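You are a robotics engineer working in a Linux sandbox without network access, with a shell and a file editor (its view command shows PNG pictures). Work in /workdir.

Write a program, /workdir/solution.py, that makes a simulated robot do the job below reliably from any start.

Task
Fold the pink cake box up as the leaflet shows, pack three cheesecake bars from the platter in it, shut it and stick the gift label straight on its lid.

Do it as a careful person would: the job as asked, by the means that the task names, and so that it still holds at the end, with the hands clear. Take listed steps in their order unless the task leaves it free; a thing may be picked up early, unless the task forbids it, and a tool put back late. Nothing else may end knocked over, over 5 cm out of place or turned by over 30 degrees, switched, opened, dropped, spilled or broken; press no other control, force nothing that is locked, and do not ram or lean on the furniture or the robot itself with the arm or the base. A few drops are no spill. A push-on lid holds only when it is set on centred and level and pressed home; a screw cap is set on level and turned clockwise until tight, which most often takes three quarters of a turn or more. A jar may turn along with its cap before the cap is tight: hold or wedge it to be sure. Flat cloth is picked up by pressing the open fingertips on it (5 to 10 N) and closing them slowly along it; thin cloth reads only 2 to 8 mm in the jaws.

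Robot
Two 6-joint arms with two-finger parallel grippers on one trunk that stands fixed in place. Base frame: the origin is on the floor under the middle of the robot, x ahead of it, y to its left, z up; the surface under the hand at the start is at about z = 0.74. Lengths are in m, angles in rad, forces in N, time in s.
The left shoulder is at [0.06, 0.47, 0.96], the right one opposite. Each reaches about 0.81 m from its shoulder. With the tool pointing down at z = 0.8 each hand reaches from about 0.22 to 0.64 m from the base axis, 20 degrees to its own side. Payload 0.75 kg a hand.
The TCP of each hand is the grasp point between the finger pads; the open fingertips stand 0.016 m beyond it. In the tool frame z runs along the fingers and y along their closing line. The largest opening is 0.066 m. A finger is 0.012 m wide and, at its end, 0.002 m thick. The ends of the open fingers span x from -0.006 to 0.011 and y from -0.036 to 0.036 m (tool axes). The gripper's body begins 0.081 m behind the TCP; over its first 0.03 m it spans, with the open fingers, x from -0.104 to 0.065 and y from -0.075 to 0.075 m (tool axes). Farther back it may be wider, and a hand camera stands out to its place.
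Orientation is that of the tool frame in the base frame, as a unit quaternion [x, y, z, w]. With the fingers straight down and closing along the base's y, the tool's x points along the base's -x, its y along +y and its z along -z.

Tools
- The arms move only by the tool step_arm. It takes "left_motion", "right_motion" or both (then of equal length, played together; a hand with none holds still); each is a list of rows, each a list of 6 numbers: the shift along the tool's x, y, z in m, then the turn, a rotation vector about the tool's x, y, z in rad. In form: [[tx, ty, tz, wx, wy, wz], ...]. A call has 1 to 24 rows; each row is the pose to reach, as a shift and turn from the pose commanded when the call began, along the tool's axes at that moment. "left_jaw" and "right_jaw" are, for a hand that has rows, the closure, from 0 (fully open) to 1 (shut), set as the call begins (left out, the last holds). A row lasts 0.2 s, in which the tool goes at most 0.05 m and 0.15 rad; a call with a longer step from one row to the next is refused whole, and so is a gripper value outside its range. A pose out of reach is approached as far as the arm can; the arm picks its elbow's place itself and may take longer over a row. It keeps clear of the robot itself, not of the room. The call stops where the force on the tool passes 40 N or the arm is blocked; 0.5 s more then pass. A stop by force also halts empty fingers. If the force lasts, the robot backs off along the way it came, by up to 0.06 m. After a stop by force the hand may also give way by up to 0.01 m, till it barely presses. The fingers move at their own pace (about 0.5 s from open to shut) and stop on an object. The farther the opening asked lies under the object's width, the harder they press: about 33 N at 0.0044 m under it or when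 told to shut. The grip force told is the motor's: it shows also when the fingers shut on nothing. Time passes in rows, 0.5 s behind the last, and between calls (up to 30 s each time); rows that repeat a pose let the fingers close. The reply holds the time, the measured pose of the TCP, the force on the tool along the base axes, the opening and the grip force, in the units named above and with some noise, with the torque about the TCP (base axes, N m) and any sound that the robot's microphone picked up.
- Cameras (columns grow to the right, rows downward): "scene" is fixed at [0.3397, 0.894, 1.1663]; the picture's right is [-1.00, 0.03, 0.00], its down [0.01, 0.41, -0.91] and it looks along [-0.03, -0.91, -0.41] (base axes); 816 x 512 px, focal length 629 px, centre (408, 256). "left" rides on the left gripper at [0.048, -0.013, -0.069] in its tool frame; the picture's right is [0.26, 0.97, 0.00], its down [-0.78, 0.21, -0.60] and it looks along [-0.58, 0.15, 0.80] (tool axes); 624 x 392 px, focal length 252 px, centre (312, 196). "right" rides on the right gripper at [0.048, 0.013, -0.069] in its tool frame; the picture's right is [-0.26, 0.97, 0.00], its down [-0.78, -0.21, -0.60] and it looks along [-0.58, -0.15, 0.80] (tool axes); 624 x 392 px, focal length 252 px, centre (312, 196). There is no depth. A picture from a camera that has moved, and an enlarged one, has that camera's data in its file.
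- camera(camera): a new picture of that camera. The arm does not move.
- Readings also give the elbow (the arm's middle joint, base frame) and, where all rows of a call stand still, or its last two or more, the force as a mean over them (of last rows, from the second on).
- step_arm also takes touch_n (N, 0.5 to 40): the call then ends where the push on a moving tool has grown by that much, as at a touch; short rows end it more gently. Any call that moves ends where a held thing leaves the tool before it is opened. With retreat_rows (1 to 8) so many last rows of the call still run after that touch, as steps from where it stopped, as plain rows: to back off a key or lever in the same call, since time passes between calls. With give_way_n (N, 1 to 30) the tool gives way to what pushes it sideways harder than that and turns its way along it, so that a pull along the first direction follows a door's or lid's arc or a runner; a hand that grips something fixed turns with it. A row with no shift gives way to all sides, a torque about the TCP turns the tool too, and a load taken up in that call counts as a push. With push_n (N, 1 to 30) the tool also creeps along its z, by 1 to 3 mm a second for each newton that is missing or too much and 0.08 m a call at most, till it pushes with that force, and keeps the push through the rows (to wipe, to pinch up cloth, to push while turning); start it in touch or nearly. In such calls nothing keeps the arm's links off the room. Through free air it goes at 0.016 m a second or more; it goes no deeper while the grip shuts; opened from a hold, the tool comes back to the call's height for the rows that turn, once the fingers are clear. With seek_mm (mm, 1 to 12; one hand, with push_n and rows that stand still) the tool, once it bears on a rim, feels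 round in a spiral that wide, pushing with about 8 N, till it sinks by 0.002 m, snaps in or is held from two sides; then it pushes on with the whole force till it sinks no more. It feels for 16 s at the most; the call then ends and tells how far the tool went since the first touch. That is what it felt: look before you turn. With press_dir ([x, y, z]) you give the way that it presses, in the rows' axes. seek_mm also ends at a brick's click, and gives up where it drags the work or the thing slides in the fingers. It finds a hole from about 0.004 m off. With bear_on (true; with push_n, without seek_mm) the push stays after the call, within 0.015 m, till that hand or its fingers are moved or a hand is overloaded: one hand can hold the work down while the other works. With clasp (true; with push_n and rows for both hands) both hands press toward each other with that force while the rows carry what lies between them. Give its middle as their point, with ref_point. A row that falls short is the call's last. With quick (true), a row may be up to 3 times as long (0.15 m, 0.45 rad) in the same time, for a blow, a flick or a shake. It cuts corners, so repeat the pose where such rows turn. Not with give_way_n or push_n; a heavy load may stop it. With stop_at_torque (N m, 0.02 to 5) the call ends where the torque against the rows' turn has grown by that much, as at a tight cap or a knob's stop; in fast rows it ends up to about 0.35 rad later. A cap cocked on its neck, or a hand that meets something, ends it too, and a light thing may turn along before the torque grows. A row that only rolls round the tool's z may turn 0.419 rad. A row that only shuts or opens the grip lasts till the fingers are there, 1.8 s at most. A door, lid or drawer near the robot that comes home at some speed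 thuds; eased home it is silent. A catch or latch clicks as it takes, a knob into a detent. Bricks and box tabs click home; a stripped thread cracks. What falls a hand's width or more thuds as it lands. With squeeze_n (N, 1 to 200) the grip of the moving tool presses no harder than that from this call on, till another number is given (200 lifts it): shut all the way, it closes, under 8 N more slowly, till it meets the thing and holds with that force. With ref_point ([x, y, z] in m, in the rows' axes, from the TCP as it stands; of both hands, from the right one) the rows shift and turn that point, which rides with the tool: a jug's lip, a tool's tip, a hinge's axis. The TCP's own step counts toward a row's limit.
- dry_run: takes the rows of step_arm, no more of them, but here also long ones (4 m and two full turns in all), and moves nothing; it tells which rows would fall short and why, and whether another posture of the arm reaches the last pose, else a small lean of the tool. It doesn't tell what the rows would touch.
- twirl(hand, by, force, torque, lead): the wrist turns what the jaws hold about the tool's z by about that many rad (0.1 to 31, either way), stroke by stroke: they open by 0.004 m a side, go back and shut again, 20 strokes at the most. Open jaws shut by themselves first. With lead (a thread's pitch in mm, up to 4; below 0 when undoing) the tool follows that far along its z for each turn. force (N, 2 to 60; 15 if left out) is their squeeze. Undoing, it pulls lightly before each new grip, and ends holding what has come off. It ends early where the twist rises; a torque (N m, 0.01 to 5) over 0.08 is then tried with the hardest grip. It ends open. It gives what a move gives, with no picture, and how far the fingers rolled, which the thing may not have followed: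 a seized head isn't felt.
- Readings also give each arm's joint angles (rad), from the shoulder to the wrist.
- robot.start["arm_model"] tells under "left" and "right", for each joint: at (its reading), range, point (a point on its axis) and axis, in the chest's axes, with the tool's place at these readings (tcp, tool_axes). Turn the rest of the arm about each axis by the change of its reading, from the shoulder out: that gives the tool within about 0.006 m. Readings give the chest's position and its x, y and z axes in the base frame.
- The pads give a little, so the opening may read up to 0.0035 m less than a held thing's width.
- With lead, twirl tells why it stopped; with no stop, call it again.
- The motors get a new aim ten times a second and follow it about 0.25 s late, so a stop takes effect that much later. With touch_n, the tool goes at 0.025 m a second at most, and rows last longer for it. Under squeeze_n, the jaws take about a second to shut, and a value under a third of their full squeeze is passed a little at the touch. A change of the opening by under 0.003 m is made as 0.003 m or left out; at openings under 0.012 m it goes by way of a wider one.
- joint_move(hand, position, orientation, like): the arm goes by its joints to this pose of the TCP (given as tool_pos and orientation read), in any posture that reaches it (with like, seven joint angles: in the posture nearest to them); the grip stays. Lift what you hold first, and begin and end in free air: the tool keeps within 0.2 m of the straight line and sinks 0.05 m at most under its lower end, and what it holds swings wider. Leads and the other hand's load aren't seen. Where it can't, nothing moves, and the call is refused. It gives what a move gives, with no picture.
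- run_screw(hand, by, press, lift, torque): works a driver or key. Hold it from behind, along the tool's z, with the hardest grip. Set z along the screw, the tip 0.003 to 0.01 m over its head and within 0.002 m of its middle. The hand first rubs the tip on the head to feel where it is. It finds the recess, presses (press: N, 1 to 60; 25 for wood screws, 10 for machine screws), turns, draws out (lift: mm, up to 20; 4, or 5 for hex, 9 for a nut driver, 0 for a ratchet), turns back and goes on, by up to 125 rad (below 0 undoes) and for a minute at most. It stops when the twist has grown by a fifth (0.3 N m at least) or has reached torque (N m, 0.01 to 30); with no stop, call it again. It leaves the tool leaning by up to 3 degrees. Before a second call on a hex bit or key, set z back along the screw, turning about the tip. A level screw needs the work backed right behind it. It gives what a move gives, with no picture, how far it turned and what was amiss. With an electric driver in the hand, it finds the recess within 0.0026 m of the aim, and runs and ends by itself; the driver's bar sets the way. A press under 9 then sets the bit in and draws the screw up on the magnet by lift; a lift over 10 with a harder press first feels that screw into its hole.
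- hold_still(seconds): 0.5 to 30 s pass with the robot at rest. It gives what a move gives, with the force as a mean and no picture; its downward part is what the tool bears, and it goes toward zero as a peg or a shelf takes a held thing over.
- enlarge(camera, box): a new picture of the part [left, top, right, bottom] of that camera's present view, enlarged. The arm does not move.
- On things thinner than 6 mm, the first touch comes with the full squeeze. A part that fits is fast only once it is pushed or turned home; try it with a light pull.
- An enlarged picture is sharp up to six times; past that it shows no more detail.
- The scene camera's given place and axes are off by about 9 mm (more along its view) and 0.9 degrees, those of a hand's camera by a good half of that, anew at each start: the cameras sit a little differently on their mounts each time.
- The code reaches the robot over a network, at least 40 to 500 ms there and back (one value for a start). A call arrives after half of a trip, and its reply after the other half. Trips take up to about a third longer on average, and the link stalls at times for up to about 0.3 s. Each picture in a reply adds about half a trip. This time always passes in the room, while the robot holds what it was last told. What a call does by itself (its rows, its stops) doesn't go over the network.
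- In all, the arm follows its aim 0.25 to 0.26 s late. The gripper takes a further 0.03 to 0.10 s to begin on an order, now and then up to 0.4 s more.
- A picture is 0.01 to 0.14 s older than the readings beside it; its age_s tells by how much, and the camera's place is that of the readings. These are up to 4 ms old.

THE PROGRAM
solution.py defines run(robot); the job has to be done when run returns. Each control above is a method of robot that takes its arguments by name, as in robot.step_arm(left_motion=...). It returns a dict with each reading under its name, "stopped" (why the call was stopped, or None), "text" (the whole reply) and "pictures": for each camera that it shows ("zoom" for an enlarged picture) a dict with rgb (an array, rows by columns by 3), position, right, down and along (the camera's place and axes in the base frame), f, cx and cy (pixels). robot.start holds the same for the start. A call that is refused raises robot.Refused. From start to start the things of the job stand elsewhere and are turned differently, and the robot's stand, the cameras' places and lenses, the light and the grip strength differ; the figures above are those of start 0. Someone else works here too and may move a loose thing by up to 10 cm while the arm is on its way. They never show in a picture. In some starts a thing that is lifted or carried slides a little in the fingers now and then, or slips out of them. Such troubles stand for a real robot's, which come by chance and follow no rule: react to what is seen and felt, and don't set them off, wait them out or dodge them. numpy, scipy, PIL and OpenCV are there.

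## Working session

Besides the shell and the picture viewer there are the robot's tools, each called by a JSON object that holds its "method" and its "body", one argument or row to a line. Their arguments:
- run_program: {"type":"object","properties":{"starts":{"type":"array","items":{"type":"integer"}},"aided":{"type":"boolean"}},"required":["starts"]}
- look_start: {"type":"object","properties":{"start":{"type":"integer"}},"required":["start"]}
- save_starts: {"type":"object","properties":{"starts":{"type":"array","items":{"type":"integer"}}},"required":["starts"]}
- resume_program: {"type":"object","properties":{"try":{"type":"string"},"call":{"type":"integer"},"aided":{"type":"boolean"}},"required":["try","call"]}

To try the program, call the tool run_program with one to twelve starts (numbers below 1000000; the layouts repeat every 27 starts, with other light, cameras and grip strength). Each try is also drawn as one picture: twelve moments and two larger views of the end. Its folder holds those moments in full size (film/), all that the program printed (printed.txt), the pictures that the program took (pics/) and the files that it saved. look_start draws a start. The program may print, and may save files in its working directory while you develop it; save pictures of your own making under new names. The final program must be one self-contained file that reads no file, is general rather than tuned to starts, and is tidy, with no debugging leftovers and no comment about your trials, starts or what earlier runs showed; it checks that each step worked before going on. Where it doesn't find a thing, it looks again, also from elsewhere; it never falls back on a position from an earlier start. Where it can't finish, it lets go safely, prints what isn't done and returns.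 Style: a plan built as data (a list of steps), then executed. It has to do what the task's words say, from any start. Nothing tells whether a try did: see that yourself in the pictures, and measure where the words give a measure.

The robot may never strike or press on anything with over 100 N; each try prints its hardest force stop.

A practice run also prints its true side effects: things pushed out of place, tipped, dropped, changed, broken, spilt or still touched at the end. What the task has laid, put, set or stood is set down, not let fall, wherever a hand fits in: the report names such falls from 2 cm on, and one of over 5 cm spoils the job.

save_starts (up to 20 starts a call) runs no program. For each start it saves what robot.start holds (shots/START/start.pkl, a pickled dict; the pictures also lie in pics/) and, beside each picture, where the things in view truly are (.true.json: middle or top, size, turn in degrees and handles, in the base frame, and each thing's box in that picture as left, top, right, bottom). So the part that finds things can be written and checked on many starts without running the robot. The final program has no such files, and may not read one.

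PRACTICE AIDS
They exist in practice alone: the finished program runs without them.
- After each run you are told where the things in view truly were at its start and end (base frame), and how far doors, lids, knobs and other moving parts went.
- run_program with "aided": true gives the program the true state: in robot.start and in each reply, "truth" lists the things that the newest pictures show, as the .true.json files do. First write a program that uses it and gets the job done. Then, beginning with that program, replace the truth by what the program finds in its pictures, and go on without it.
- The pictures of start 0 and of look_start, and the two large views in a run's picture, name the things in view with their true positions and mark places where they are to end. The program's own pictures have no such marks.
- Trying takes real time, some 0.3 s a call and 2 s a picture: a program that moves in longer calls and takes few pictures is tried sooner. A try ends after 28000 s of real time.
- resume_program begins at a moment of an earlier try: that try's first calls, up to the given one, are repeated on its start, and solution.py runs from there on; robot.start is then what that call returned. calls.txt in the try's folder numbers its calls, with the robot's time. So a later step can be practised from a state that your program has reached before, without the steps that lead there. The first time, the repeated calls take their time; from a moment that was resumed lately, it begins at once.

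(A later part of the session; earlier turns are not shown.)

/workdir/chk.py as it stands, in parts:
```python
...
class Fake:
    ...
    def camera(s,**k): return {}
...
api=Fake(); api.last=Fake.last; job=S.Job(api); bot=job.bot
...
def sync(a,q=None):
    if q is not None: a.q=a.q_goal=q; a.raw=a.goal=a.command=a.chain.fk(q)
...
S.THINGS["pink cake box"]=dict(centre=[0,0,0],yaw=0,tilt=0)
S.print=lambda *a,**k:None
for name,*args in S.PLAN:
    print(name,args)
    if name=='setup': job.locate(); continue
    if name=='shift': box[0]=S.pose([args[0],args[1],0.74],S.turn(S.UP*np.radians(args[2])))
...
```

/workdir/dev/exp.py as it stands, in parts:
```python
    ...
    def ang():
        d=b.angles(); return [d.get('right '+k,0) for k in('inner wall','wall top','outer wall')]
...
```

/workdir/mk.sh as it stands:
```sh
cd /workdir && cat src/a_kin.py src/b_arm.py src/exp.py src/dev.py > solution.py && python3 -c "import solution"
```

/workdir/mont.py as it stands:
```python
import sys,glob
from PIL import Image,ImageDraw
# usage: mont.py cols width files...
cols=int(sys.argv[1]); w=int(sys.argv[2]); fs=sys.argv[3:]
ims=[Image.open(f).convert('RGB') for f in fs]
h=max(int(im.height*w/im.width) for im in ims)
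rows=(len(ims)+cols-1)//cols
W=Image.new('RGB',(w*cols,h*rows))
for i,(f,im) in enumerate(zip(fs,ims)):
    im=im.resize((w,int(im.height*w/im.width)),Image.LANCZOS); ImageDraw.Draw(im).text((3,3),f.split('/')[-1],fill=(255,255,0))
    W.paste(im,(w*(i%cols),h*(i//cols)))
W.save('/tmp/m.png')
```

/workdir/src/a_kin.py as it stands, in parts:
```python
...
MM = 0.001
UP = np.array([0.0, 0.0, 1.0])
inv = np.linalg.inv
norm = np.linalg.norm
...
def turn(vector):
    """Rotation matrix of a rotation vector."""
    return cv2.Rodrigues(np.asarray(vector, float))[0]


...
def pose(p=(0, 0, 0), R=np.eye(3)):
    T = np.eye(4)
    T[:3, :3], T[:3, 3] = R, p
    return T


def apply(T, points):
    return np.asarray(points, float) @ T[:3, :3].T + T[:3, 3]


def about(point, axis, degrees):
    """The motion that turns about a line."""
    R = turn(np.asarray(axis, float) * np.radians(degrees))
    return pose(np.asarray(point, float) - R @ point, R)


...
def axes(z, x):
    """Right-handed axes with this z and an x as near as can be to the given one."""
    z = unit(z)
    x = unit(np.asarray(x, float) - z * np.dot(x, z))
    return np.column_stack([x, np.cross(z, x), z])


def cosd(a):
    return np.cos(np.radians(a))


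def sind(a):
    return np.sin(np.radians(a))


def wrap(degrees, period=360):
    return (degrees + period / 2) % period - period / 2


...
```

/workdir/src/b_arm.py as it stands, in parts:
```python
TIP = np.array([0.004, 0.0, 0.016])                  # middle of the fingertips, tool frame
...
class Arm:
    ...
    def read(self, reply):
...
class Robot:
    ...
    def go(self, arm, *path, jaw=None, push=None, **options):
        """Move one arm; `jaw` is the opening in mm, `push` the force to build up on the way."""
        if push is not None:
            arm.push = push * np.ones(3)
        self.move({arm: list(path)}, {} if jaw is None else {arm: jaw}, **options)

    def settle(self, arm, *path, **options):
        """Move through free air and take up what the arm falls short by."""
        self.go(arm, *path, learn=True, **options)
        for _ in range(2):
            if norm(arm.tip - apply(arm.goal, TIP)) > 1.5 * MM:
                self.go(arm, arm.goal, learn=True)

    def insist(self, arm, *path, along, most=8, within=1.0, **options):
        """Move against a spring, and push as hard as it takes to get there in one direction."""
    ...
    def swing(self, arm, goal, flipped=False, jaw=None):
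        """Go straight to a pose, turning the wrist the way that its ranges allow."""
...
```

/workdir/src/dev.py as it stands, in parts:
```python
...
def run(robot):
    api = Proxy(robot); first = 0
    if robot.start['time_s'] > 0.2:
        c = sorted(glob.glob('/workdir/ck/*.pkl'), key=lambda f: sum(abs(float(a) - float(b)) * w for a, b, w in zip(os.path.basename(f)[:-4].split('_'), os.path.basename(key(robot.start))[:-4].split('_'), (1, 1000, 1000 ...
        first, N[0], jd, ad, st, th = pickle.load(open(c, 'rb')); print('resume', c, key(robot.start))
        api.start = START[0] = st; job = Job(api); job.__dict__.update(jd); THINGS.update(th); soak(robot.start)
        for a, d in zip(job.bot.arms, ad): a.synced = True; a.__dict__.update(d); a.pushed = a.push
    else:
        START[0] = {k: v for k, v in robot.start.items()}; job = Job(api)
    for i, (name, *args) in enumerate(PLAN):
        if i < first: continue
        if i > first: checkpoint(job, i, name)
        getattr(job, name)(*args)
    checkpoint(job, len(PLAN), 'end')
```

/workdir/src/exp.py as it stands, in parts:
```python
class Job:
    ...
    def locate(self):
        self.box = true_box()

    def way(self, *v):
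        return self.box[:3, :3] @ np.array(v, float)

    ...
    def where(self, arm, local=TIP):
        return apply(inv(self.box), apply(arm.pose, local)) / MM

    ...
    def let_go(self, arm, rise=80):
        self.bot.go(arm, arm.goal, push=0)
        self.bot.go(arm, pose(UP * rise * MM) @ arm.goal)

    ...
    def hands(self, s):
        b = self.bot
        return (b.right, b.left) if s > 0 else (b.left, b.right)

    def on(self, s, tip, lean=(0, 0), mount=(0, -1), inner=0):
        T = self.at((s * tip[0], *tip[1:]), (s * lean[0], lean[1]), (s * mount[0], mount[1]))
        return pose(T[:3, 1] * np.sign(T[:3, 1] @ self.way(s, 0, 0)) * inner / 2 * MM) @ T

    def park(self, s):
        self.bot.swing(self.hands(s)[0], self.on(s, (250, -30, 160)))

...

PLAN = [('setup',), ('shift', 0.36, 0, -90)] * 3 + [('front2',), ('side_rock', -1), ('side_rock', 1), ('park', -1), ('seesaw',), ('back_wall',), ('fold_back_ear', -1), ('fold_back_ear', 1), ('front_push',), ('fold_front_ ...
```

```bash
cd /workdir && ls pics dev runs/063_start5 runs/063_start5/film | head -70; ls runs/00[1-5]*/pics | head -60
```

```text
dev:
arm.py
ba.py
cal.py
exp.py
exp1.py
exp2.py
exp3.py
fr.py
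fr2.py
fr3.py
fr4.py
fr5.py
kin.py
outl.py
plot.py
post.py
rect.py

pics:

runs/063_start5:
calls.txt
film
film.png
pics
printed.txt
solution.py

runs/063_start5/film:
00_608s.png
01_642s.png
02_642s.png
03_676s.png
04_676s.png
05_713s.png
06_713s.png
07_751s.png
08_751s.png
09_791s.png
10_791s.png
11_818s.png
runs/002_start0/pics:
000_left.json
000_left.png
000_right.json
000_right.png
000_scene.json
000_scene.png
001_zoom.json
001_zoom.png
002_zoom.json
002_zoom.png
003_zoom.json
003_zoom.png
004_zoom.json
004_zoom.png
005_zoom.json
005_zoom.png

runs/003_start5/pics:
000_left.json
000_left.png
000_right.json
000_right.png
000_scene.json
000_scene.png
003_right.json
003_right.png

runs/004_start5/pics:
000_left.json
000_left.png
000_right.json
000_right.png
000_scene.json
000_scene.png
003_zoom.json
003_zoom.png
004_right.json
004_right.png
007_zoom.json
007_zoom.png
008_right.json
008_right.png
010_zoom.json
010_zoom.png
011_right.json
011_right.png
015_right.json
015_right.png
017_right.json
017_right.png
019_right.json
019_right.png

runs/005_start5/pics:
000_left.json
000_left.png
000_right.json
000_right.png
000_scene.json
```

```bash
cd /workdir && python3 mont.py 3 520 runs/002_start0/pics/00[1-5]_zoom.png runs/063_start5/film/11_818s.png
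```

```text
(no output)
```

View /tmp/m.png

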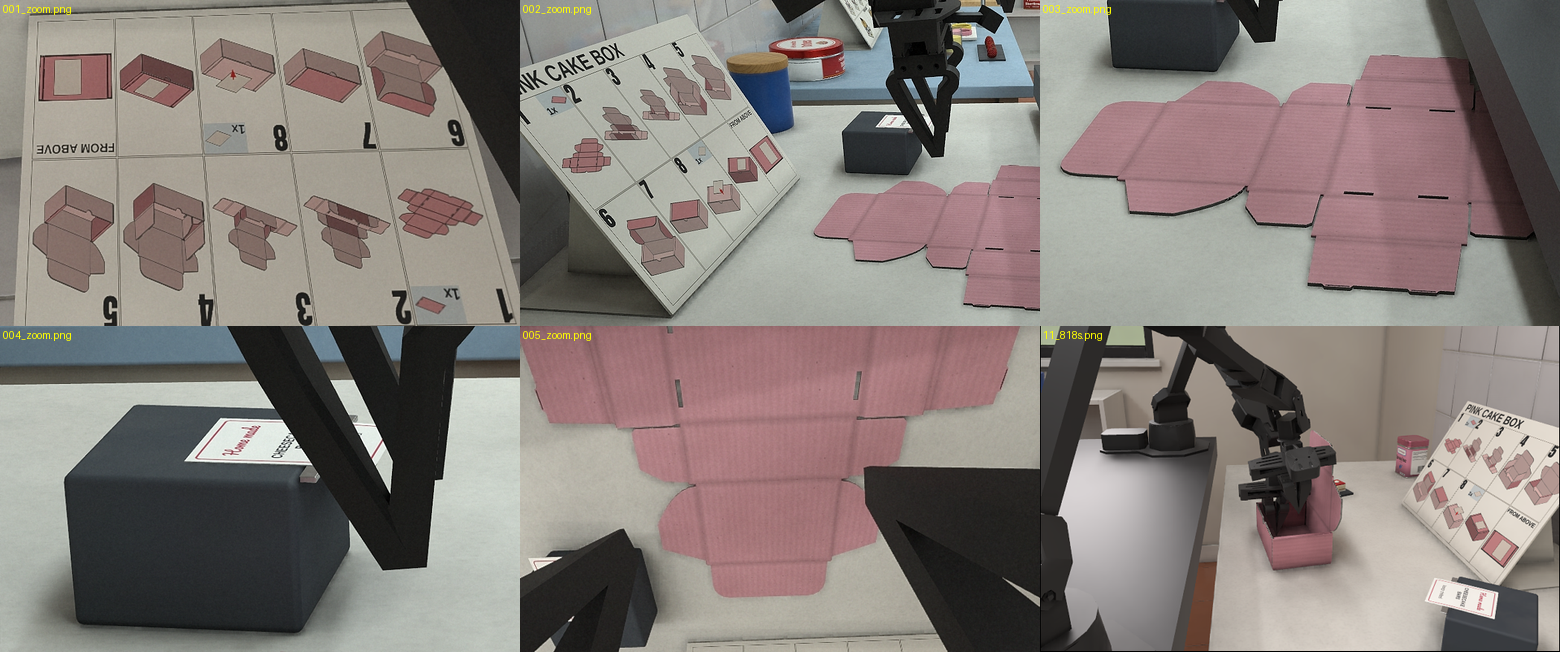

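```bash
cd /workdir && python3 - <<'E'
s=open('src/exp.py').read()
i=s.index("PLAN = [")
new='''    def clear(self):
        for s in (1, -1):
            arm = self.hands(s)[0]
            if arm.push.any(): self.let_go(arm, 110)
            self.bot.go(arm, self.on(s, (150, -40, 130), (3, -8), (1, 0)) if s > 0 else arm.goal)
            self.park(s)
        self.bot.api.camera(camera='scene'); self.locate()

    def pack(self, x):
        b = self.bot; L = b.left
        b.swing(L, pose([0.42, 0.36, 0.95], axes(-UP, (1, 0, 0))), jaw=66); b.api.camera(camera='left')
        bars = [t for t in THINGS['bars'] if t['centre'][1] > 0.2]; t = min(bars, key=lambda t: t['centre'][1]); print(t)
        bar = pose([*t['centre'][:2], 0.746], turn(UP * np.radians(wrap(t['yaw'], 180) - 90)))
        grip = lambda z: pose(np.array([0, -8, z]) * MM, axes((0, sind(10), -cosd(10)), (0, 1, 0))) @ pose(-TIP)
        b.swing(L, bar @ grip(70)); b.settle(L, bar @ grip(40)); b.go(L, bar @ grip(10), step=0.015)
        b.go(L, L.goal, jaw=0, squeeze_n=4.5); print('  width', L.width, b.api.last['left_finger_force'])
        b.go(L, *[L.goal] * 3); print('  width', L.width, b.api.last['left_finger_force'], apply(inv(bar), L.tip))
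        b.go(L, bar @ grip(45), step=0.015)
        at = lambda x, y, z: self.box @ pose(np.array([x, y, z]) * MM) @ grip(10)
        b.go(L, at(-170, 0, 45), at(-150, 0, 80), step=0.02); b.settle(L, at(x, 2, 80), step=0.02)
        b.settle(L, at(x, 3, 35), step=0.015); b.go(L, at(x, 3, 1), step=0.008); print('  ', self.where(L).round(1), L.force, L.width)
        b.go(L, L.goal, L.goal, jaw=46, squeeze_n=200); b.go(L, at(x, 3, 30), at(x, -5, 100), step=0.015)
        self.bars()

    def bars(self):
        self.bot.api.camera(camera='left'); self.locate()
        print('  bars', [((apply(inv(self.box), t['centre']) / MM).round(1), t['yaw'] - THINGS['pink cake box']['yaw'], t['tilt']) for t in THINGS['bars']])

    def spread(self):
        b = self.bot; L = b.left
        P = lambda z: self.at((0, 0, z), (0, -10))
        b.go(L, P(80), jaw=0); b.settle(L, P(42)); b.go(L, P(12), step=0.008)
        for w in (15, 28, 40):
            b.go(L, L.goal, L.goal, jaw=w)
        b.go(L, P(100)); self.bars()

'''
s=s[:i]+new+s[i:].rstrip()+"\nPLAN += [('clear',), ('pack', -28), ('pack', 28), ('spread',), ('pack', 0)]\n"
open('src/exp.py','w').write(s)
s=open('chk.py').read()
s=s.replace("S.print=","S.THINGS['bars']=[dict(centre=[0.493,0.299,0.758],yaw=25,tilt=0)]; Fake.last['left_finger_force']=0\nS.print=")
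open('chk.py','w').write(s)
E
sh mk.sh; python3 chk.py 2>&1 | tail -12; python3 -c "
import json
d=json.load(open('shots/5/pics/000_scene.true.json')); t=d['things'] if isinstance(d,dict) else d
for x in t:
    if 'bar' in x['name'] or 'label' in x['name']: print(x)
print([k for k in d] if isinstance(d,dict) else '')
"
```

```text
seat [-1]
press_top [-1]
lift_side [1]
crease_top [1]
roll [1]
seat [1]
press_top [1]
clear []
pack [-28]
pack [28]
spread []
pack [0]
{'name': 'cheesecake bar', 'centre': [0.465, 0.371, 0.758], 'size': [0.086, 0.04, 0.025], 'yaw': 20.0, 'tilt': 0, 'foot_top_z': [0.746, 0.771], 'box': [406, 230, 456, 254]}
{'name': 'cheesecake bar', 'centre': [0.493, 0.299, 0.758], 'size': [0.086, 0.04, 0.025], 'yaw': 25.0, 'tilt': 0, 'foot_top_z': [0.746, 0.771], 'box': [428, 242, 480, 268]}
{'name': 'cheesecake bar', 'centre': [0.436, 0.444, 0.758], 'size': [0.086, 0.04, 0.025], 'yaw': 24.0, 'tilt': 0, 'foot_top_z': [0.746, 0.771], 'box': [387, 219, 434, 242]}
{'name': 'gift label', 'centre': [0.562, -0.331, 0.815], 'size': [0.07, 0.09, 0.0], 'yaw': -124.0, 'tilt': 0, 'foot_top_z': [0.814, 0.816], 'box': [604, 397, 720, 462]}
['time_s', 'things']
```

{"method": "resume_program", "body": {
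  "try": "runs/063_start5",
  "call": 540,
  "aided": true
}}

```text
start 5: the program ran to its end; ended at 948 s after 83 calls; force stops 0; side effects: none; picture: runs/064_start5/film.png
truly, at the start (base frame, m): pink cake box middle [0.286, 0.003, 0.741], turned -90.0 degrees; cheesecake bar middle [0.465, 0.371, 0.758], turned 20.0 degrees; pink cake box inside top [0.29, 0.003, 0.743], turned -90.0 degrees; cheesecake bar middle [0.493, 0.299, 0.758], turned 25.0 degrees; cheesecake bar middle [0.436, 0.444, 0.758], turned 24.0 degrees; gift label middle [0.562, -0.331, 0.815], turned -124.0 degrees; platter middle [0.465, 0.371, 0.743], turned 22.0 degrees; pink cake box right outer wall middle [0.287, -0.122, 0.741], turned to -0.0 degrees (shut 90.0, open 0.0); pink cake box right wall top middle [0.287, -0.157, 0.741], turned to 0.0 degrees (shut 90.0, open 0.0); pink cake box right front ear middle [0.2, -0.112, 0.741], turned to -0.0 degrees (shut 90.0, open 0.0); pink cake box front wall middle [0.199, 0.003, 0.741], turned to -0.0 degrees (shut 90.0, open 0.0); pink cake box right back ear middle [0.373, -0.111, 0.741], turned to 0.0 degrees (shut 90.0, open 0.0); pink cake box back wall middle [0.374, 0.004, 0.741], turned to -0.0 degrees (shut 90.0, open 0.0); pink cake box right inner wall middle [0.287, -0.191, 0.741], turned to 0.0 degrees (shut 90.0, open 0.0); pink cake box right lid wing middle [0.462, -0.101, 0.741], turned to 0.0 degrees (shut 90.0, open 0.0); pink cake box left outer wall middle [0.286, 0.128, 0.741], turned to -0.0 degrees (shut 90.0, open 0.0)
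truly, at the end (base frame, m): pink cake box middle [0.357, -0.002, 0.741], turned -83.0 degrees; cheesecake bar middle [0.354, 0.054, 0.755], turned -1.0 degrees; pink cake box inside top [0.361, -0.001, 0.743], turned -83.0 degrees; cheesecake bar middle [0.37, -0.052, 0.755], turned 14.0 degrees; cheesecake bar middle [0.361, -0.001, 0.755], turned 6.0 degrees; gift label middle [0.562, -0.331, 0.815], turned -124.0 degrees; pink cake box lid middle [0.415, 0.006, 0.859], turned to -0.9 degrees (shut 90.0, open 0.0); pink cake box front wall middle [0.3, -0.009, 0.773], turned to 89.4 degrees (shut 90.0, open 0.0); pink cake box right wall top middle [0.368, -0.091, 0.805], turned to 88.5 degrees (shut 90.0, open 0.0); pink cake box tuck flap middle [0.417, 0.006, 0.942], turned to -0.3 degrees (shut 90.0, open 0.0); pink cake box left wall top middle [0.345, 0.088, 0.805], turned to 87.4 degrees (shut 90.0, open 0.0); pink cake box back wall middle [0.413, 0.005, 0.773], turned to 89.4 degrees (shut 90.0, open 0.0); pink cake box right inner wall middle [0.367, -0.087, 0.774], turned to 90.8 degrees (shut 90.0, open 0.0); pink cake box left inner wall middle [0.346, 0.084, 0.774], turned to 92.0 degrees (shut 90.0, open 0.0); pink cake box right lid wing middle [0.428, -0.099, 0.86], turned to 0.1 degrees (shut 90.0, open 0.0); pink cake box left lid wing middle [0.402, 0.11, 0.86], turned to 0.1 degrees (shut 90.0, open 0.0)
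truly, parts that move: pink cake box right outer wall turns from 90 (shut) to 0 (open) degrees: -0 at the start, -0 to 90.4 on the way, 89.6 at the end; pink cake box right wall top turns from 90 (shut) to 0 (open) degrees: 0 at the start, -3.2 to 89.5 on the way, 88.5 at the end; pink cake box right front ear turns from 90 (shut) to 0 (open) degrees: -0 at the start, -0 to 90 on the way, 89.5 at the end; pink cake box front wall turns from 90 (shut) to 0 (open) degrees: -0 at the start, -0 to 89.4 on the way, 89.4 at the end; pink cake box right back ear turns from 90 (shut) to 0 (open) degrees: 0 at the start, 0 to 90 on the way, 89.5 at the end; pink cake box back wall turns from 90 (shut) to 0 (open) degrees: -0 at the start, -0 to 89.4 on the way, 89.4 at the end; pink cake box right inner wall turns from 90 (shut) to 0 (open) degrees: 0 at the start, 0 to 107.7 on the way, 90.8 at the end; pink cake box right lid wing turns from 90 (shut) to 0 (open) degrees: 0 at the start, 0 to 0.1 on the way, 0.1 at the end
resume /workdir/ck/817.50_0.3286_0.3581.pkl /workdir/ck/817.50_0.3287_0.3583.pkl
== call 550 t=844 next 28:pack | LIW=92 LOW=90 LWT=87 RBE=90 RFE=90 ROW=90 RWT=88 | ([0.356, -0.001, 0.741], -83.0, 0)
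{'name': 'cheesecake bar', 'centre': [0.493, 0.299, 0.758], 'size': [0.086, 0.04, 0.025], 'yaw': 25.0, 'tilt': 0, 'foot_top_z': [0.746, 0.771]}
  width 0.0385 5.3
  width 0.0385 4.8 [ 0.00091413 -0.00749596  0.00982342]
   [-27.9  -6.5  14.7] [-2.53237235  4.36976711  6.15229336] 0.0385
  bars [(array([-31. ,   1.8,  15. ]), 89.0, 0), (array([-432.9,  133.8,   18. ]), 107.0, 0)]
== call 570 t=873 next 29:pack | BW=89 FW=89 LIW=92 LOW=90 LWT=87 RFE=90 RIW=91 RWT=88 | ([0.356, -0.002, 0.741], -83.0, 0)
{'name': 'cheesecake bar', 'centre': [0.465, 0.371, 0.758], 'size': [0.086, 0.04, 0.025], 'yaw': 20.0, 'tilt': 0, 'foot_top_z': [0.746, 0.771]}
  width 0.0387 3.8
  width 0.0387 4.1 [ 0.00118358 -0.00978452  0.00830446]
   [27.  -6.2 15.3] [-1.73861923  2.5457568   0.50110728] 0.0387
  bars [(array([-31. ,   1.8,  15. ]), 89.0, 0), (array([24.7,  4. , 15. ]), 90.0, 0), (array([-432.9,  133.8,   18. ]), 107.0, 0)]
== call 590 t=903 next 30:spread | BW=89 FW=89 RBE=90 RFE=90 RIW=91 ROW=90 RWT=88 | ([0.356, -0.002, 0.741], -83.0, 0)
  bars [(array([-55.9,   3.8,  15. ]), 82.0, 0), (array([47.1,  6.3, 15. ]), 97.0, 0), (array([-433. ,  132.8,   18. ]), 107.0, 0)]
== call 601 t=915 next 31:pack | BW=89 FW=89 LIW=92 LOW=90 LWT=87 RIW=91 RWT=88 | ([0.357, -0.002, 0.741], -83.0, 0)
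{'name': 'cheesecake bar', 'centre': [0.436, 0.444, 0.758], 'size': [0.086, 0.04, 0.025], 'yaw': 24.0, 'tilt': 0, 'foot_top_z': [0.746, 0.771]}
  width 0.039 3.6
  width 0.039 3.4 [ 0.00046595 -0.00647543  0.01452614]
   [ 4.2 -2.9 18.7] [-1.75722567  1.6416448   4.73914918] 0.0391
  bars [(array([-55.9,   3.8,  15. ]), 82.0, 0), (array([51.2,  6.8, 15. ]), 97.0, 0), (array([-0.5,  4.1, 15. ]), 89.0, 0)]
== call 623 t=948 next 32:end | BW=89 FW=89 LIW=92 LWT=87 RFE=90 RIW=91 RWT=88 | ([0.357, -0.002, 0.741], -83.0, 0)
```

```bash
cd /workdir && cut -c1-250 runs/064_start5/printed.txt | head -14
```

```text
resume /workdir/ck/817.50_0.3286_0.3581.pkl /workdir/ck/817.50_0.3287_0.3583.pkl
== call 550 t=844 next 28:pack | LIW=92 LOW=90 LWT=87 RBE=90 RFE=90 ROW=90 RWT=88 | ([0.356, -0.001, 0.741], -83.0, 0)
{'name': 'cheesecake bar', 'centre': [0.493, 0.299, 0.758], 'size': [0.086, 0.04, 0.025], 'yaw': 25.0, 'tilt': 0, 'foot_top_z': [0.746, 0.771]}
  width 0.0385 5.3
  width 0.0385 4.8 [ 0.00091413 -0.00749596  0.00982342]
   [-27.9  -6.5  14.7] [-2.53237235  4.36976711  6.15229336] 0.0385
  bars [(array([-31. ,   1.8,  15. ]), 89.0, 0), (array([-432.9,  133.8,   18. ]), 107.0, 0)]
== call 570 t=873 next 29:pack | BW=89 FW=89 LIW=92 LOW=90 LWT=87 RFE=90 RIW=91 RWT=88 | ([0.356, -0.002, 0.741], -83.0, 0)
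{'name': 'cheesecake bar', 'centre': [0.465, 0.371, 0.758], 'size': [0.086, 0.04, 0.025], 'yaw': 20.0, 'tilt': 0, 'foot_top_z': [0.746, 0.771]}
  width 0.0387 3.8
  width 0.0387 4.1 [ 0.00118358 -0.00978452  0.00830446]
   [27.  -6.2 15.3] [-1.73861923  2.5457568   0.50110728] 0.0387
  bars [(array([-31. ,   1.8,  15. ]), 89.0, 0), (array([24.7,  4. , 15. ]), 90.0, 0), (array([-432.9,  133.8,   18. ]), 107.0, 0)]
== call 590 t=903 next 30:spread | BW=89 FW=89 RBE=90 RFE=90 RIW=91 ROW=90 RWT=88 | ([0.356, -0.002, 0.741], -83.0, 0)
```

```bash
cd /workdir && python3 - <<'E'
s=open('src/exp.py').read()
i=s.index("PLAN = [")
new='''    def lid_frame(self, lam=0):
        X = np.eye(3)[0]
        return self.box @ about(np.array([0, 56.5, 1.4]) * MM, X, 89.5) @ about(np.array([0, 119.5, 1.4]) * MM, X, lam)

    def flap(self, T, s, x, y, phi, back=0, off=0):
        R = axes((-s * cosd(phi), -sind(phi), 0), (s * sind(phi), -cosd(phi), 0))
        return T @ pose(np.array([s * x, y, 1.4 + off]) * MM - R @ (TIP + [0, 0, back * MM]), R)

    def clamp(self, s):
        b = self.bot; arm = self.hands(s)[0]
        P = lambda z: self.on(s, (90, -25, z), (0, -25))
        b.swing(arm, P(110), jaw=30); b.settle(arm, P(80)); b.go(arm, P(42), step=0.015)
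        b.go(arm, *[arm.goal] * 4, jaw=0, squeeze_n=200); b.go(arm, arm.goal, push=-10 * UP); print('  clamp', arm.width, arm.force)

    def unclamp(self, s):
        b = self.bot; arm = self.hands(s)[0]
        b.go(arm, arm.goal, push=0); b.go(arm, arm.goal, jaw=30); b.go(arm, self.on(s, (90, -45, 110), (0, -25)))

    def lidsee(self, arm):
        self.bot.api.camera(camera='scene'); x = THINGS['pink cake box']
        print('  ', *self.where(arm).round().astype(int), 'F', *arm.force.round().astype(int), 'w %.1f' % (arm.width / MM), *ang('lid', 'tuck flap', 'left lid wing', 'right lid wing'), '|', *(np.array(x['centre']) * 1000).round().astype(int), int(x['yaw']), x['tilt'])

    def fold_tuck(self, top=120):
        b = self.bot; R = b.right
        self.clamp(-1)
        G = lambda a, back=0: self.flap(self.lid_frame() @ about(np.array([0, 229.1, 1.4]) * MM, (1, 0, 0), a), 1, 60, 264, 20, back)
        b.swing(R, G(0, 110), TUCK_FLIP, jaw=40); b.settle(R, G(0, 50)); b.go(R, G(0), step=0.015)
        b.go(R, *[R.goal] * 4, jaw=0, squeeze_n=200); self.lidsee(R)
        b.go(R, *[G(a) for a in np.linspace(0, top, 9)]); self.lidsee(R)
        b.go(R, G(top - 20), G(top - 40), G(top - 48)); b.go(R, R.goal, jaw=30); b.go(R, G(top - 48, 90)); self.lidsee(R)

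    def wing_frame(self, s, e):
        return self.lid_frame() @ about(np.array([s * 81.8, 0, 1.4]) * MM, (0, 1, 0), -s * e)

    def turn_wing(self, s, top=95):
        b = self.bot; arm, other = self.hands(s)
        if s < 0:
            self.unclamp(-1); self.park(-1); self.clamp(1)
        G = lambda e, back=0: self.flap(self.wing_frame(s, e), s, 115, 182, 35, back)
        b.swing(arm, G(0, 90), WING_FLIP, jaw=40); b.settle(arm, G(0, 45)); b.go(arm, G(0), step=0.015)
        b.go(arm, *[arm.goal] * 4, jaw=0, squeeze_n=200); self.lidsee(arm)
        b.go(arm, *[G(e) for e in np.linspace(0, top, 7)]); self.lidsee(arm)
        b.go(arm, G(top - 20), G(top - 38)); b.go(arm, arm.goal, jaw=30); b.go(arm, G(top - 38, 50), G(25, 70)); self.lidsee(arm)

    def squeeze_wing(self, s):
        b = self.bot; arm, other = self.hands(s)
        S = lambda x, w, rear=5: self.flap(self.lid_frame(), s, x, 180, 30, 0, w / 2 - rear)
        b.settle(arm, S(150, 44), jaw=44); b.go(arm, S(115, 44), S(82, 44), S(68, 44), step=0.01); self.lidsee(arm)
        b.go(arm, S(58, 44, 7), step=0.01); self.lidsee(arm)
        for x, w in ((54, 36), (50, 29), (48, 22)):
            b.go(arm, S(x, w, 2), S(x, w, 2), jaw=w, step=0.01); self.lidsee(arm)
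        b.go(arm, S(48, 40, 3), jaw=40); b.go(arm, S(66, 44), S(100, 44), S(150, 44), step=0.015); self.lidsee(arm)

TUCK_FLIP = True; WING_FLIP = True
'''
s=s[:i]+new+s[i:].rstrip()+"\nPLAN += [('fold_tuck',), ('turn_wing', 1), ('squeeze_wing', 1), ('turn_wing', -1), ('squeeze_wing', -1)]\n"
open('src/exp.py','w').write(s)
s=open('chk.py').read()
s=s.replace("    print(name,args)\n","    print(name,args,[a.q.round(1).tolist() for a in bot.arms] if len(sys.argv)>1 else '')\n")
open('chk.py','w').write(s)
E
sh mk.sh; python3 chk.py q 2>&1 | tail -22
```

```text
roll [-1] [[1.0, 0.6, 1.3, -0.2, 1.4, -2.1], [1.0, 0.8, 1.4, 0.1, 0.9, 2.5]]
seat [-1] [[0.9, 0.7, 1.5, -3.0, -1.0, 0.8], [1.0, 0.8, 1.4, 0.1, 0.9, 2.5]]
press_top [-1] [[0.9, 0.7, 1.5, -3.0, -0.9, 0.8], [1.0, 0.8, 1.4, 0.1, 0.9, 2.5]]
lift_side [1] [[1.0, 0.5, 1.6, -0.1, 1.0, 2.6], [1.0, 0.8, 1.4, 0.1, 0.9, 2.5]]
crease_top [1] [[1.0, 0.8, 1.4, 0.1, 0.9, 2.5], [0.8, 0.3, 1.9, 0.3, 0.8, -2.6]]
roll [1] [[1.0, 0.8, 1.4, 0.1, 0.9, 2.5], [1.0, 0.6, 1.3, -0.2, 1.4, -2.1]]
seat [1] [[1.0, 0.8, 1.4, 0.1, 0.9, 2.5], [0.9, 0.7, 1.5, -3.0, -1.0, 0.8]]
press_top [1] [[1.0, 0.8, 1.4, 0.1, 0.9, 2.5], [0.9, 0.7, 1.5, -3.0, -0.9, 0.8]]
clear [] [[1.0, 0.8, 1.4, 0.1, 0.9, 2.5], [1.0, 0.5, 1.6, -0.1, 1.0, 2.6]]
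pack [-28] [[0.7, 0.1, 2.0, -0.0, 1.1, -2.5], [0.7, 0.1, 2.0, -0.0, 1.1, -2.5]]
pack [28] [[1.1, 0.6, 1.3, -0.2, 1.1, -2.0], [0.7, 0.1, 2.0, -0.0, 1.1, -2.5]]
spread [] [[1.1, 0.8, 0.9, -0.2, 1.3, -2.0], [0.7, 0.1, 2.0, -0.0, 1.1, -2.5]]
pack [0] [[1.1, 0.8, 1.1, -0.2, 1.2, -2.0], [0.7, 0.1, 2.0, -0.0, 1.1, -2.5]]
fold_tuck [] [[1.1, 0.7, 1.1, -0.2, 1.2, -2.0], [0.7, 0.1, 2.0, -0.0, 1.1, -2.5]]
turn_wing [1] [[1.1, 0.5, 1.8, -0.6, 0.7, -1.5], [0.5, 0.3, 2.5, -0.8, -1.2, -1.0]]
   SINGULAR right b.go(arm, *[G(e) for e in np.linspace(0, top, 7)]); self.lidsee(arm) 0.2973478490865216
   SINGULAR right b.go(arm, G(top - 20), G(top - 38)); b.go(arm, arm.goal, jaw=30); b.go 0.23898157850356222
squeeze_wing [1] [[1.1, 0.5, 1.8, -0.6, 0.7, -1.5], [0.5, 0.1, 2.3, -1.4, -0.5, 1.0]]
turn_wing [-1] [[1.1, 0.5, 1.8, -0.6, 0.7, -1.5], [0.4, 0.4, 2.0, -1.7, -0.9, 0.8]]
   SINGULAR left b.go(arm, *[G(e) for e in np.linspace(0, top, 7)]); self.lidsee(arm) 0.29754891221745616
   SINGULAR left b.go(arm, G(top - 20), G(top - 38)); b.go(arm, arm.goal, jaw=30); b.go 0.23922831003235878
squeeze_wing [-1] [[0.5, 0.1, 2.3, -1.4, -0.5, 1.0], [1.1, 0.5, 1.8, -0.6, 0.7, -1.5]]
```

```bash
cd /workdir && sed -i 's/s, 115, 182, 35, back)/s, 115, 182, 20, back)/; s/s, x, 180, 30, 0, w/s, x, 180, 22, 0, w/' src/exp.py && sh mk.sh; python3 chk.py q 2>&1 | tail -6
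```

```text
pack [0] [[1.1, 0.8, 1.1, -0.2, 1.2, -2.0], [0.7, 0.1, 2.0, -0.0, 1.1, -2.5]]
fold_tuck [] [[1.1, 0.7, 1.1, -0.2, 1.2, -2.0], [0.7, 0.1, 2.0, -0.0, 1.1, -2.5]]
turn_wing [1] [[1.1, 0.5, 1.8, -0.6, 0.7, -1.5], [0.5, 0.3, 2.5, -0.8, -1.2, -1.0]]
squeeze_wing [1] [[1.1, 0.5, 1.8, -0.6, 0.7, -1.5], [0.5, 0.2, 2.5, -0.9, -0.9, 0.4]]
turn_wing [-1] [[1.1, 0.5, 1.8, -0.6, 0.7, -1.5], [0.3, 0.5, 2.1, -1.5, -1.1, 0.7]]
squeeze_wing [-1] [[0.5, 0.2, 2.5, -0.9, -0.9, 0.4], [1.1, 0.5, 1.8, -0.6, 0.7, -1.5]]
```

{"method": "resume_program", "body": {
  "try": "runs/064_start5",
  "call": 623,
  "aided": true
}}

```text
start 5: the program crashed; ended at 957 s after 5 calls; force stops 0; side effects: cakebox left side is still touched; cakebox left inner is still touched; cakebox front is still touched; picture: runs/065_start5/film.png
truly, at the start (base frame, m): pink cake box middle [0.286, 0.003, 0.741], turned -90.0 degrees; cheesecake bar middle [0.465, 0.371, 0.758], turned 20.0 degrees; pink cake box inside top [0.29, 0.003, 0.743], turned -90.0 degrees; cheesecake bar middle [0.493, 0.299, 0.758], turned 25.0 degrees; cheesecake bar middle [0.436, 0.444, 0.758], turned 24.0 degrees; gift label middle [0.562, -0.331, 0.815], turned -124.0 degrees; platter middle [0.465, 0.371, 0.743], turned 22.0 degrees; pink cake box right outer wall middle [0.287, -0.122, 0.741], turned to -0.0 degrees (shut 90.0, open 0.0); pink cake box right wall top middle [0.287, -0.157, 0.741], turned to 0.0 degrees (shut 90.0, open 0.0); pink cake box right front ear middle [0.2, -0.112, 0.741], turned to -0.0 degrees (shut 90.0, open 0.0); pink cake box front wall middle [0.199, 0.003, 0.741], turned to -0.0 degrees (shut 90.0, open 0.0); pink cake box right back ear middle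 [0.373, -0.111, 0.741], turned to 0.0 degrees (shut 90.0, open 0.0); pink cake box back wall middle [0.374, 0.004, 0.741], turned to -0.0 degrees (shut 90.0, open 0.0); pink cake box right inner wall middle [0.287, -0.191, 0.741], turned to 0.0 degrees (shut 90.0, open 0.0); pink cake box right lid wing middle [0.462, -0.101, 0.741], turned to 0.0 degrees (shut 90.0, open 0.0); pink cake box left outer wall middle [0.286, 0.128, 0.741], turned to -0.0 degrees (shut 90.0, open 0.0)
truly, at the end (base frame, m): pink cake box middle [0.356, -0.001, 0.742], turned -83.0 degrees; cheesecake bar middle [0.355, 0.059, 0.756], turned 0.0 degrees; pink cake box inside top [0.36, -0.001, 0.743], turned -83.0 degrees; cheesecake bar middle [0.356, 0.004, 0.756], turned 5.0 degrees; gift label middle [0.562, -0.331, 0.815], turned -124.0 degrees; pink cake box left front ear middle [0.313, 0.084, 0.772], turned to 89.5 degrees (shut 90.0, open 0.0); pink cake box left wall top middle [0.345, 0.088, 0.805], turned to 87.0 degrees (shut 90.0, open 0.0); pink cake box left inner wall middle [0.345, 0.085, 0.774], turned to 93.4 degrees (shut 90.0, open 0.0); pink cake box front wall middle [0.299, -0.008, 0.773], turned to 88.9 degrees (shut 90.0, open 0.0); pink cake box left lid wing middle [0.4, 0.11, 0.86], turned to 0.1 degrees (shut 90.0, open 0.0); pink cake box back wall middle [0.412, 0.006, 0.773], turned to 89.5 degrees (shut 90.0, open 0.0); pink cake box lid middle [0.413, 0.006, 0.86], turned to -0.7 degrees (shut 90.0, open 0.0); pink cake box right lid wing middle [0.426, -0.098, 0.86], turned to 0.1 degrees (shut 90.0, open 0.0); pink cake box right wall top middle [0.367, -0.091, 0.805], turned to 88.4 degrees (shut 90.0, open 0.0); pink cake box right outer wall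 middle [0.367, -0.094, 0.773], turned to 89.6 degrees (shut 90.0, open 0.0); pink cake box tuck flap middle [0.415, 0.006, 0.942], turned to 0.0 degrees (shut 90.0, open 0.0)
truly, parts that move: pink cake box right outer wall turns from 90 (shut) to 0 (open) degrees: -0 at the start, -0 to 89.6 on the way, 89.6 at the end; pink cake box right wall top turns from 90 (shut) to 0 (open) degrees: 0 at the start, 0 to 88.5 on the way, 88.4 at the end; pink cake box right front ear turns from 90 (shut) to 0 (open) degrees: -0 at the start, -0 to -0 on the way, -0 at the end; pink cake box front wall turns from 90 (shut) to 0 (open) degrees: -0 at the start, -0 to 89.4 on the way, 88.9 at the end; pink cake box right back ear turns from 90 (shut) to 0 (open) degrees: 0 at the start, 0 to 0 on the way, 0 at the end; pink cake box back wall turns from 90 (shut) to 0 (open) degrees: -0 at the start, -0 to 89.5 on the way, 89.5 at the end; pink cake box right inner wall turns from 90 (shut) to 0 (open) degrees: 0 at the start, 0 to 91 on the way, 91 at the end; pink cake box right lid wing turns from 90 (shut) to 0 (open) degrees: 0 at the start, 0 to 0.1 on the way, 0.1 at the end
resume /workdir/ck/948.00_0.3435_0.3537.pkl /workdir/ck/949.60_0.3382_0.3536.pkl
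   TEXT 628 step_arm ["left hand out of reach, approached as far as the arm can: row 1 (row 1: the arm would meet the robot's body; short by 0.008 m and 0.017 rad)"]
Traceback (most recent call last):
  File "solution.py", line 720, in run
    getattr(job, name)(*args)
    ~~~~~~~~~~~~~~~~~~^^^^^^^
  File "solution.py", line 633, in fold_tuck
    self.clamp(-1)
    ~~~~~~~~~~^^^^
  File "solution.py", line 621, in clamp
    b.go(arm, *[arm.goal] * 4, jaw=0, squeeze_n=200); b.go(arm, arm.goal, push=-10 * UP); print('  clamp', arm.width, arm.force)
                                                      ~~~~^^^^^^^^^^^^^^^^^^^^^^^^^^^^^^
  File "solution.py", line 278, in go
    self.move({arm: list(path)}, {} if jaw is None else {arm: jaw}, **options)
    ~~~~~~~~~^^^^^^^^^^^^^^^^^^^^^^^^^^^^^^^^^^^^^^^^^^^^^^^^^^^^^^^^^^^^^^^^^
  File "solution.py", line 267, in move
    raise Trouble(f'a move fell short: {stop}')
<run_path>.Trouble: a move fell short: out of reach
```

```bash
cd /workdir && python3 - <<'E'
s=open('src/exp.py').read()
s=s.replace("P = lambda z: self.on(s, (90, -25, z), (0, -25))","P = lambda z: self.on(s, (52, -56.5, z), (12, 0), (1, 0))")
s=s.replace("b.go(arm, self.on(s, (90, -45, 110), (0, -25)))","b.go(arm, self.on(s, (65, -60, 110), (12, 0), (1, 0)))")
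s=s.replace("        self.clamp(-1)\n        G = lambda a, back=0: self.flap(self.lid","        self.bars(); self.clamp(-1)\n        G = lambda a, back=0: self.flap(self.lid")
open('src/exp.py','w').write(s)
s=open('src/dev.py').read()
s=s.replace("a.synced = True; a.__dict__.update(d); a.pushed = a.push","""
            raw = a.raw; a.synced = True; a.__dict__.update(d); a.pushed = a.push
            if norm(raw[:3, 3] - a.raw[:3, 3]) > 0.001:
                print('DRIFTED', a.name, (raw[:3, 3] - a.raw[:3, 3]).round(4)); a.read(robot.start)
                if not a.push.any(): job.bot.sync(a); N[0] -= 0""")
open('src/dev.py','w').write(s)
E
sh mk.sh; python3 chk.py q 2>&1 | tail -6
```

```text
pack [0] [[1.1, 0.8, 1.1, -0.2, 1.2, -2.0], [0.7, 0.1, 2.0, -0.0, 1.1, -2.5]]
fold_tuck [] [[1.1, 0.7, 1.1, -0.2, 1.2, -2.0], [0.7, 0.1, 2.0, -0.0, 1.1, -2.5]]
turn_wing [1] [[1.0, 0.6, 1.7, 0.2, 0.7, 2.4], [0.5, 0.3, 2.5, -0.8, -1.2, -1.0]]
squeeze_wing [1] [[1.0, 0.6, 1.7, 0.2, 0.7, 2.4], [0.5, 0.2, 2.5, -0.9, -0.9, 0.4]]
turn_wing [-1] [[1.0, 0.6, 1.7, 0.2, 0.7, 2.4], [0.3, 0.5, 2.1, -1.5, -1.1, 0.7]]
squeeze_wing [-1] [[0.5, 0.2, 2.5, -0.9, -0.9, 0.4], [1.0, 0.6, 1.7, 0.2, 0.7, 2.4]]
```

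{"method": "resume_program", "body": {
  "try": "runs/064_start5",
  "call": 623,
  "aided": true
}}

```text
start 5: the program ran to its end; ended at 1109 s after 121 calls; force stops 0; side effects: cakebox front is still touched; picture: runs/066_start5/film.png
truly, at the start (base frame, m): pink cake box middle [0.286, 0.003, 0.741], turned -90.0 degrees; cheesecake bar middle [0.465, 0.371, 0.758], turned 20.0 degrees; pink cake box inside top [0.29, 0.003, 0.743], turned -90.0 degrees; cheesecake bar middle [0.493, 0.299, 0.758], turned 25.0 degrees; cheesecake bar middle [0.436, 0.444, 0.758], turned 24.0 degrees; gift label middle [0.562, -0.331, 0.815], turned -124.0 degrees; platter middle [0.465, 0.371, 0.743], turned 22.0 degrees; pink cake box right outer wall middle [0.287, -0.122, 0.741], turned to -0.0 degrees (shut 90.0, open 0.0); pink cake box right wall top middle [0.287, -0.157, 0.741], turned to 0.0 degrees (shut 90.0, open 0.0); pink cake box right front ear middle [0.2, -0.112, 0.741], turned to -0.0 degrees (shut 90.0, open 0.0); pink cake box front wall middle [0.199, 0.003, 0.741], turned to -0.0 degrees (shut 90.0, open 0.0); pink cake box right back ear middle [0.373, -0.111, 0.741], turned to 0.0 degrees (shut 90.0, open 0.0); pink cake box back wall middle [0.374, 0.004, 0.741], turned to -0.0 degrees (shut 90.0, open 0.0); pink cake box right inner wall middle [0.287, -0.191, 0.741], turned to 0.0 degrees (shut 90.0, open 0.0); pink cake box right lid wing middle [0.462, -0.101, 0.741], turned to 0.0 degrees (shut 90.0, open 0.0); pink cake box left outer wall middle [0.286, 0.128, 0.741], turned to -0.0 degrees (shut 90.0, open 0.0)
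truly, at the end (base frame, m): pink cake box middle [0.364, -0.01, 0.741], turned -84.0 degrees; cheesecake bar middle [0.367, 0.048, 0.755], turned -3.0 degrees; pink cake box inside top [0.368, -0.009, 0.743], turned -84.0 degrees; cheesecake bar middle [0.366, -0.005, 0.755], turned 3.0 degrees; gift label middle [0.562, -0.331, 0.815], turned -124.0 degrees; pink cake box front wall middle [0.308, -0.015, 0.773], turned to 90.5 degrees (shut 90.0, open 0.0); pink cake box right wall top middle [0.372, -0.099, 0.805], turned to 87.6 degrees (shut 90.0, open 0.0); pink cake box right inner wall middle [0.372, -0.096, 0.774], turned to 91.8 degrees (shut 90.0, open 0.0); pink cake box right outer wall middle [0.373, -0.103, 0.773], turned to 89.6 degrees (shut 90.0, open 0.0); pink cake box left lid wing middle [0.393, 0.095, 0.859], turned to 35.9 degrees (shut 90.0, open 0.0); pink cake box right back ear middle [0.403, -0.096, 0.771], turned to 89.5 degrees (shut 90.0, open 0.0); pink cake box left wall top middle [0.355, 0.08, 0.805], turned to 86.1 degrees (shut 90.0, open 0.0); pink cake box right lid wing middle [0.412, -0.106, 0.859], turned to 36.8 degrees (shut 90.0, open 0.0); pink cake box back wall middle [0.419, -0.004, 0.773], turned to 91.0 degrees (shut 90.0, open 0.0); pink cake box left outer wall middle [0.354, 0.084, 0.773], turned to 89.6 degrees (shut 90.0, open 0.0); pink cake box left inner wall middle [0.355, 0.076, 0.774], turned to 93.2 degrees (shut 90.0, open 0.0)
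truly, parts that move: pink cake box right outer wall turns from 90 (shut) to 0 (open) degrees: -0 at the start, -0 to 89.6 on the way, 89.6 at the end; pink cake box right wall top turns from 90 (shut) to 0 (open) degrees: 0 at the start, 0 to 88.5 on the way, 87.6 at the end; pink cake box right front ear turns from 90 (shut) to 0 (open) degrees: -0 at the start, -0 to -0 on the way, -0 at the end; pink cake box front wall turns from 90 (shut) to 0 (open) degrees: -0 at the start, -0 to 91.1 on the way, 90.5 at the end; pink cake box right back ear turns from 90 (shut) to 0 (open) degrees: 0 at the start, 0 to 89.5 on the way, 89.5 at the end; pink cake box back wall turns from 90 (shut) to 0 (open) degrees: -0 at the start, -0 to 91.1 on the way, 91 at the end; pink cake box right inner wall turns from 90 (shut) to 0 (open) degrees: 0 at the start, 0 to 91.8 on the way, 91.8 at the end; pink cake box right lid wing turns from 90 (shut) to 0 (open) degrees: 0 at the start, 0 to 95.4 on the way, 36.8 at the end
resume /workdir/ck/948.00_0.3435_0.3537.pkl /workdir/ck/949.60_0.3382_0.3536.pkl
DRIFTED left [0.0532 0.3755 0.1924]
  bars [(array([-58.7,   6.2,  15. ]), 83.0, 0), (array([-5.1, -0.4, 15. ]), 88.0, 0)]
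  clamp 0.0018 [-1.12224019  2.27041493 15.31084295]
   64 58 207 F 0 -3 1 w 1.9 0.9 -1.4 None 0.1 | 360 -4 742 -83 0
   63 28 168 F -5 -4 10 w 2.5 -0.4 113.0 None 0.1 | 361 -3 744 -82 3
   148 -6 194 F 2 1 -1 w 29.8 1.1 None None 0.1 | 361 -3 742 -82 0
== call 657 t=998 next 33:turn_wing | BW=90 FW=90 LFE=90 LIW=93 LOW=90 LWT=87 RIW=91 ROW=90 RWT=88 | ([0.361, -0.003, 0.742], -82.0, 0)
   117 59 127 F 0 -2 -1 w 1.9 None None None 2.1 | 361 -3 742 -82 0
   79 25 127 F -1 0 0 w 1.8 -0.6 59.7 None 95.4 | 361 -3 742 -82 0
   173 19 154 F -2 0 1 w 29.8 -0.6 None 0.1 47.8 | 361 -3 742 -82 0
== call 671 t=1019 next 34:squeeze_wing | BW=89 FW=90 LFE=90 LIW=93 LOW=90 LWT=87 RLW=48 ROW=90 RWT=88 | ([0.361, -0.003, 0.742], -82.0, 0)
   66 39 126 F -2 -1 1 w 43.9 None 59.5 None 47.7 | 362 -3 742 -81 0
   56 40 127 F -2 0 1 w 43.8 1.6 59.5 None 47.7 | 362 -3 742 -81 0
   53 42 126 F -1 -3 1 w 35.8 None 59.5 None 47.7 | 362 -3 742 -81 0
   49 45 127 F -2 -1 1 w 29.0 1.7 59.4 None 37.6 | 362 -3 742 -82 0
   47 48 126 F -2 -1 2 w 22.1 1.1 59.4 None 31.4 | 362 -3 742 -82 0
   147 39 125 F 3 2 -2 w 40.0 None None None 36.6 | 361 -3 742 -82 0
== call 688 t=1036 next 35:turn_wing | FW=90 LFE=90 LIW=93 LOW=90 LWT=86 RBE=90 RIW=91 RLW=37 ROW=90 RWT=88 | ([0.361, -0.003, 0.742], -82.0, 0)
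  clamp 0.0018 [-0.05184772 -0.03259311 10.82533752]
   -118 58 126 F -3 2 3 w 1.9 None None -0.6 36.7 | 360 -4 741 -83 0
   -75 23 128 F 1 -3 0 w 1.9 1.0 53.4 93.3 None | 361 -5 741 -84 0
   -175 22 156 F -1 0 -2 w 29.8 0.6 None 46.6 36.7 | 361 -5 742 -83 0
== call 727 t=1092 next 36:squeeze_wing | BW=89 FW=90 LFE=90 LLW=47 LWT=86 RBE=90 RIW=92 RLW=37 ROW=90 RWT=88 | ([0.361, -0.005, 0.742], -83.0, 0)
   -73 46 124 F -1 5 2 w 43.9 0.1 None 46.6 None | 365 -9 742 -86 0
   -66 53 125 F -2 7 1 w 43.9 0.1 None 46.6 None | 369 -12 742 -89 0
   -63 55 123 F 0 8 1 w 36.3 3.1 None 46.6 None | 370 -14 742 -90 0
   -51 48 125 F 0 3 1 w 29.5 6.5 53.4 41.0 None | 368 -13 742 -87 0
   -48 50 125 F 0 2 0 w 22.3 5.8 53.4 32.8 None | 367 -12 742 -87 0
   -148 38 125 F 2 -1 -1 w 40.4 None None 35.9 36.8 | 364 -10 741 -84 0
== call 744 t=1109 next 37:end | BW=91 FW=90 LIW=93 LLW=36 LOW=90 LWT=86 RBE=90 RIW=92 RLW=37 ROW=90 RWT=88 | ([0.364, -0.01, 0.741], -84.0, 0)
```

```bash
cd /workdir && python3 - <<'E'
s=open('src/exp.py').read()
old=s[s.index("        b.settle(arm, S(150, 44)"):s.index("TUCK_FLIP = ")]
new='''        b.settle(arm, S(150, 30), jaw=30); b.go(arm, S(110, 30), S(82, 30), step=0.01, push=3 * self.way(-s, 0, 0)); self.lidsee(arm)
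        b.insist(arm, S(64, 30), along=self.way(-s, 0, 0), step=0.01, within=2); self.lidsee(arm)
        b.insist(arm, S(50, 30), along=self.way(-s, 0, 0), step=0.01, within=2); self.lidsee(arm)
        for x, w in ((48, 25), (48, 20)):
            b.go(arm, S(x, w, 2), S(x, w, 2), jaw=w, step=0.01, push=0); self.lidsee(arm)
        b.go(arm, S(48, 30, 3), jaw=30); b.go(arm, S(56, 40, 3), jaw=40); b.go(arm, S(70, 44), S(100, 44), S(150, 44), step=0.008); self.lidsee(arm)

'''
s=s.replace(old,new).replace("def turn_wing(self, s, top=95)","def turn_wing(self, s, top=105)")
s=s.replace("b.go(arm, G(top - 20), G(top - 38)); b.go(arm, arm.goal, jaw=30); b.go(arm, G(top - 38, 50), G(25, 70))","b.go(arm, G(top - 20), G(top - 42)); b.go(arm, arm.goal, jaw=30); b.go(arm, G(top - 42, 50), G(25, 70))")
open('src/exp.py','w').write(s)
s=open('src/dev.py').read()
s=s.replace("raw = a.raw; a.synced","raw = pose(robot.start[a.name + '_tool_pos']); a.synced")
open('src/dev.py','w').write(s)
E
sh mk.sh; python3 chk.py 2>&1 | tail -5
```

```text
fold_tuck [] 
turn_wing [1] 
squeeze_wing [1] 
turn_wing [-1] 
squeeze_wing [-1] 
```

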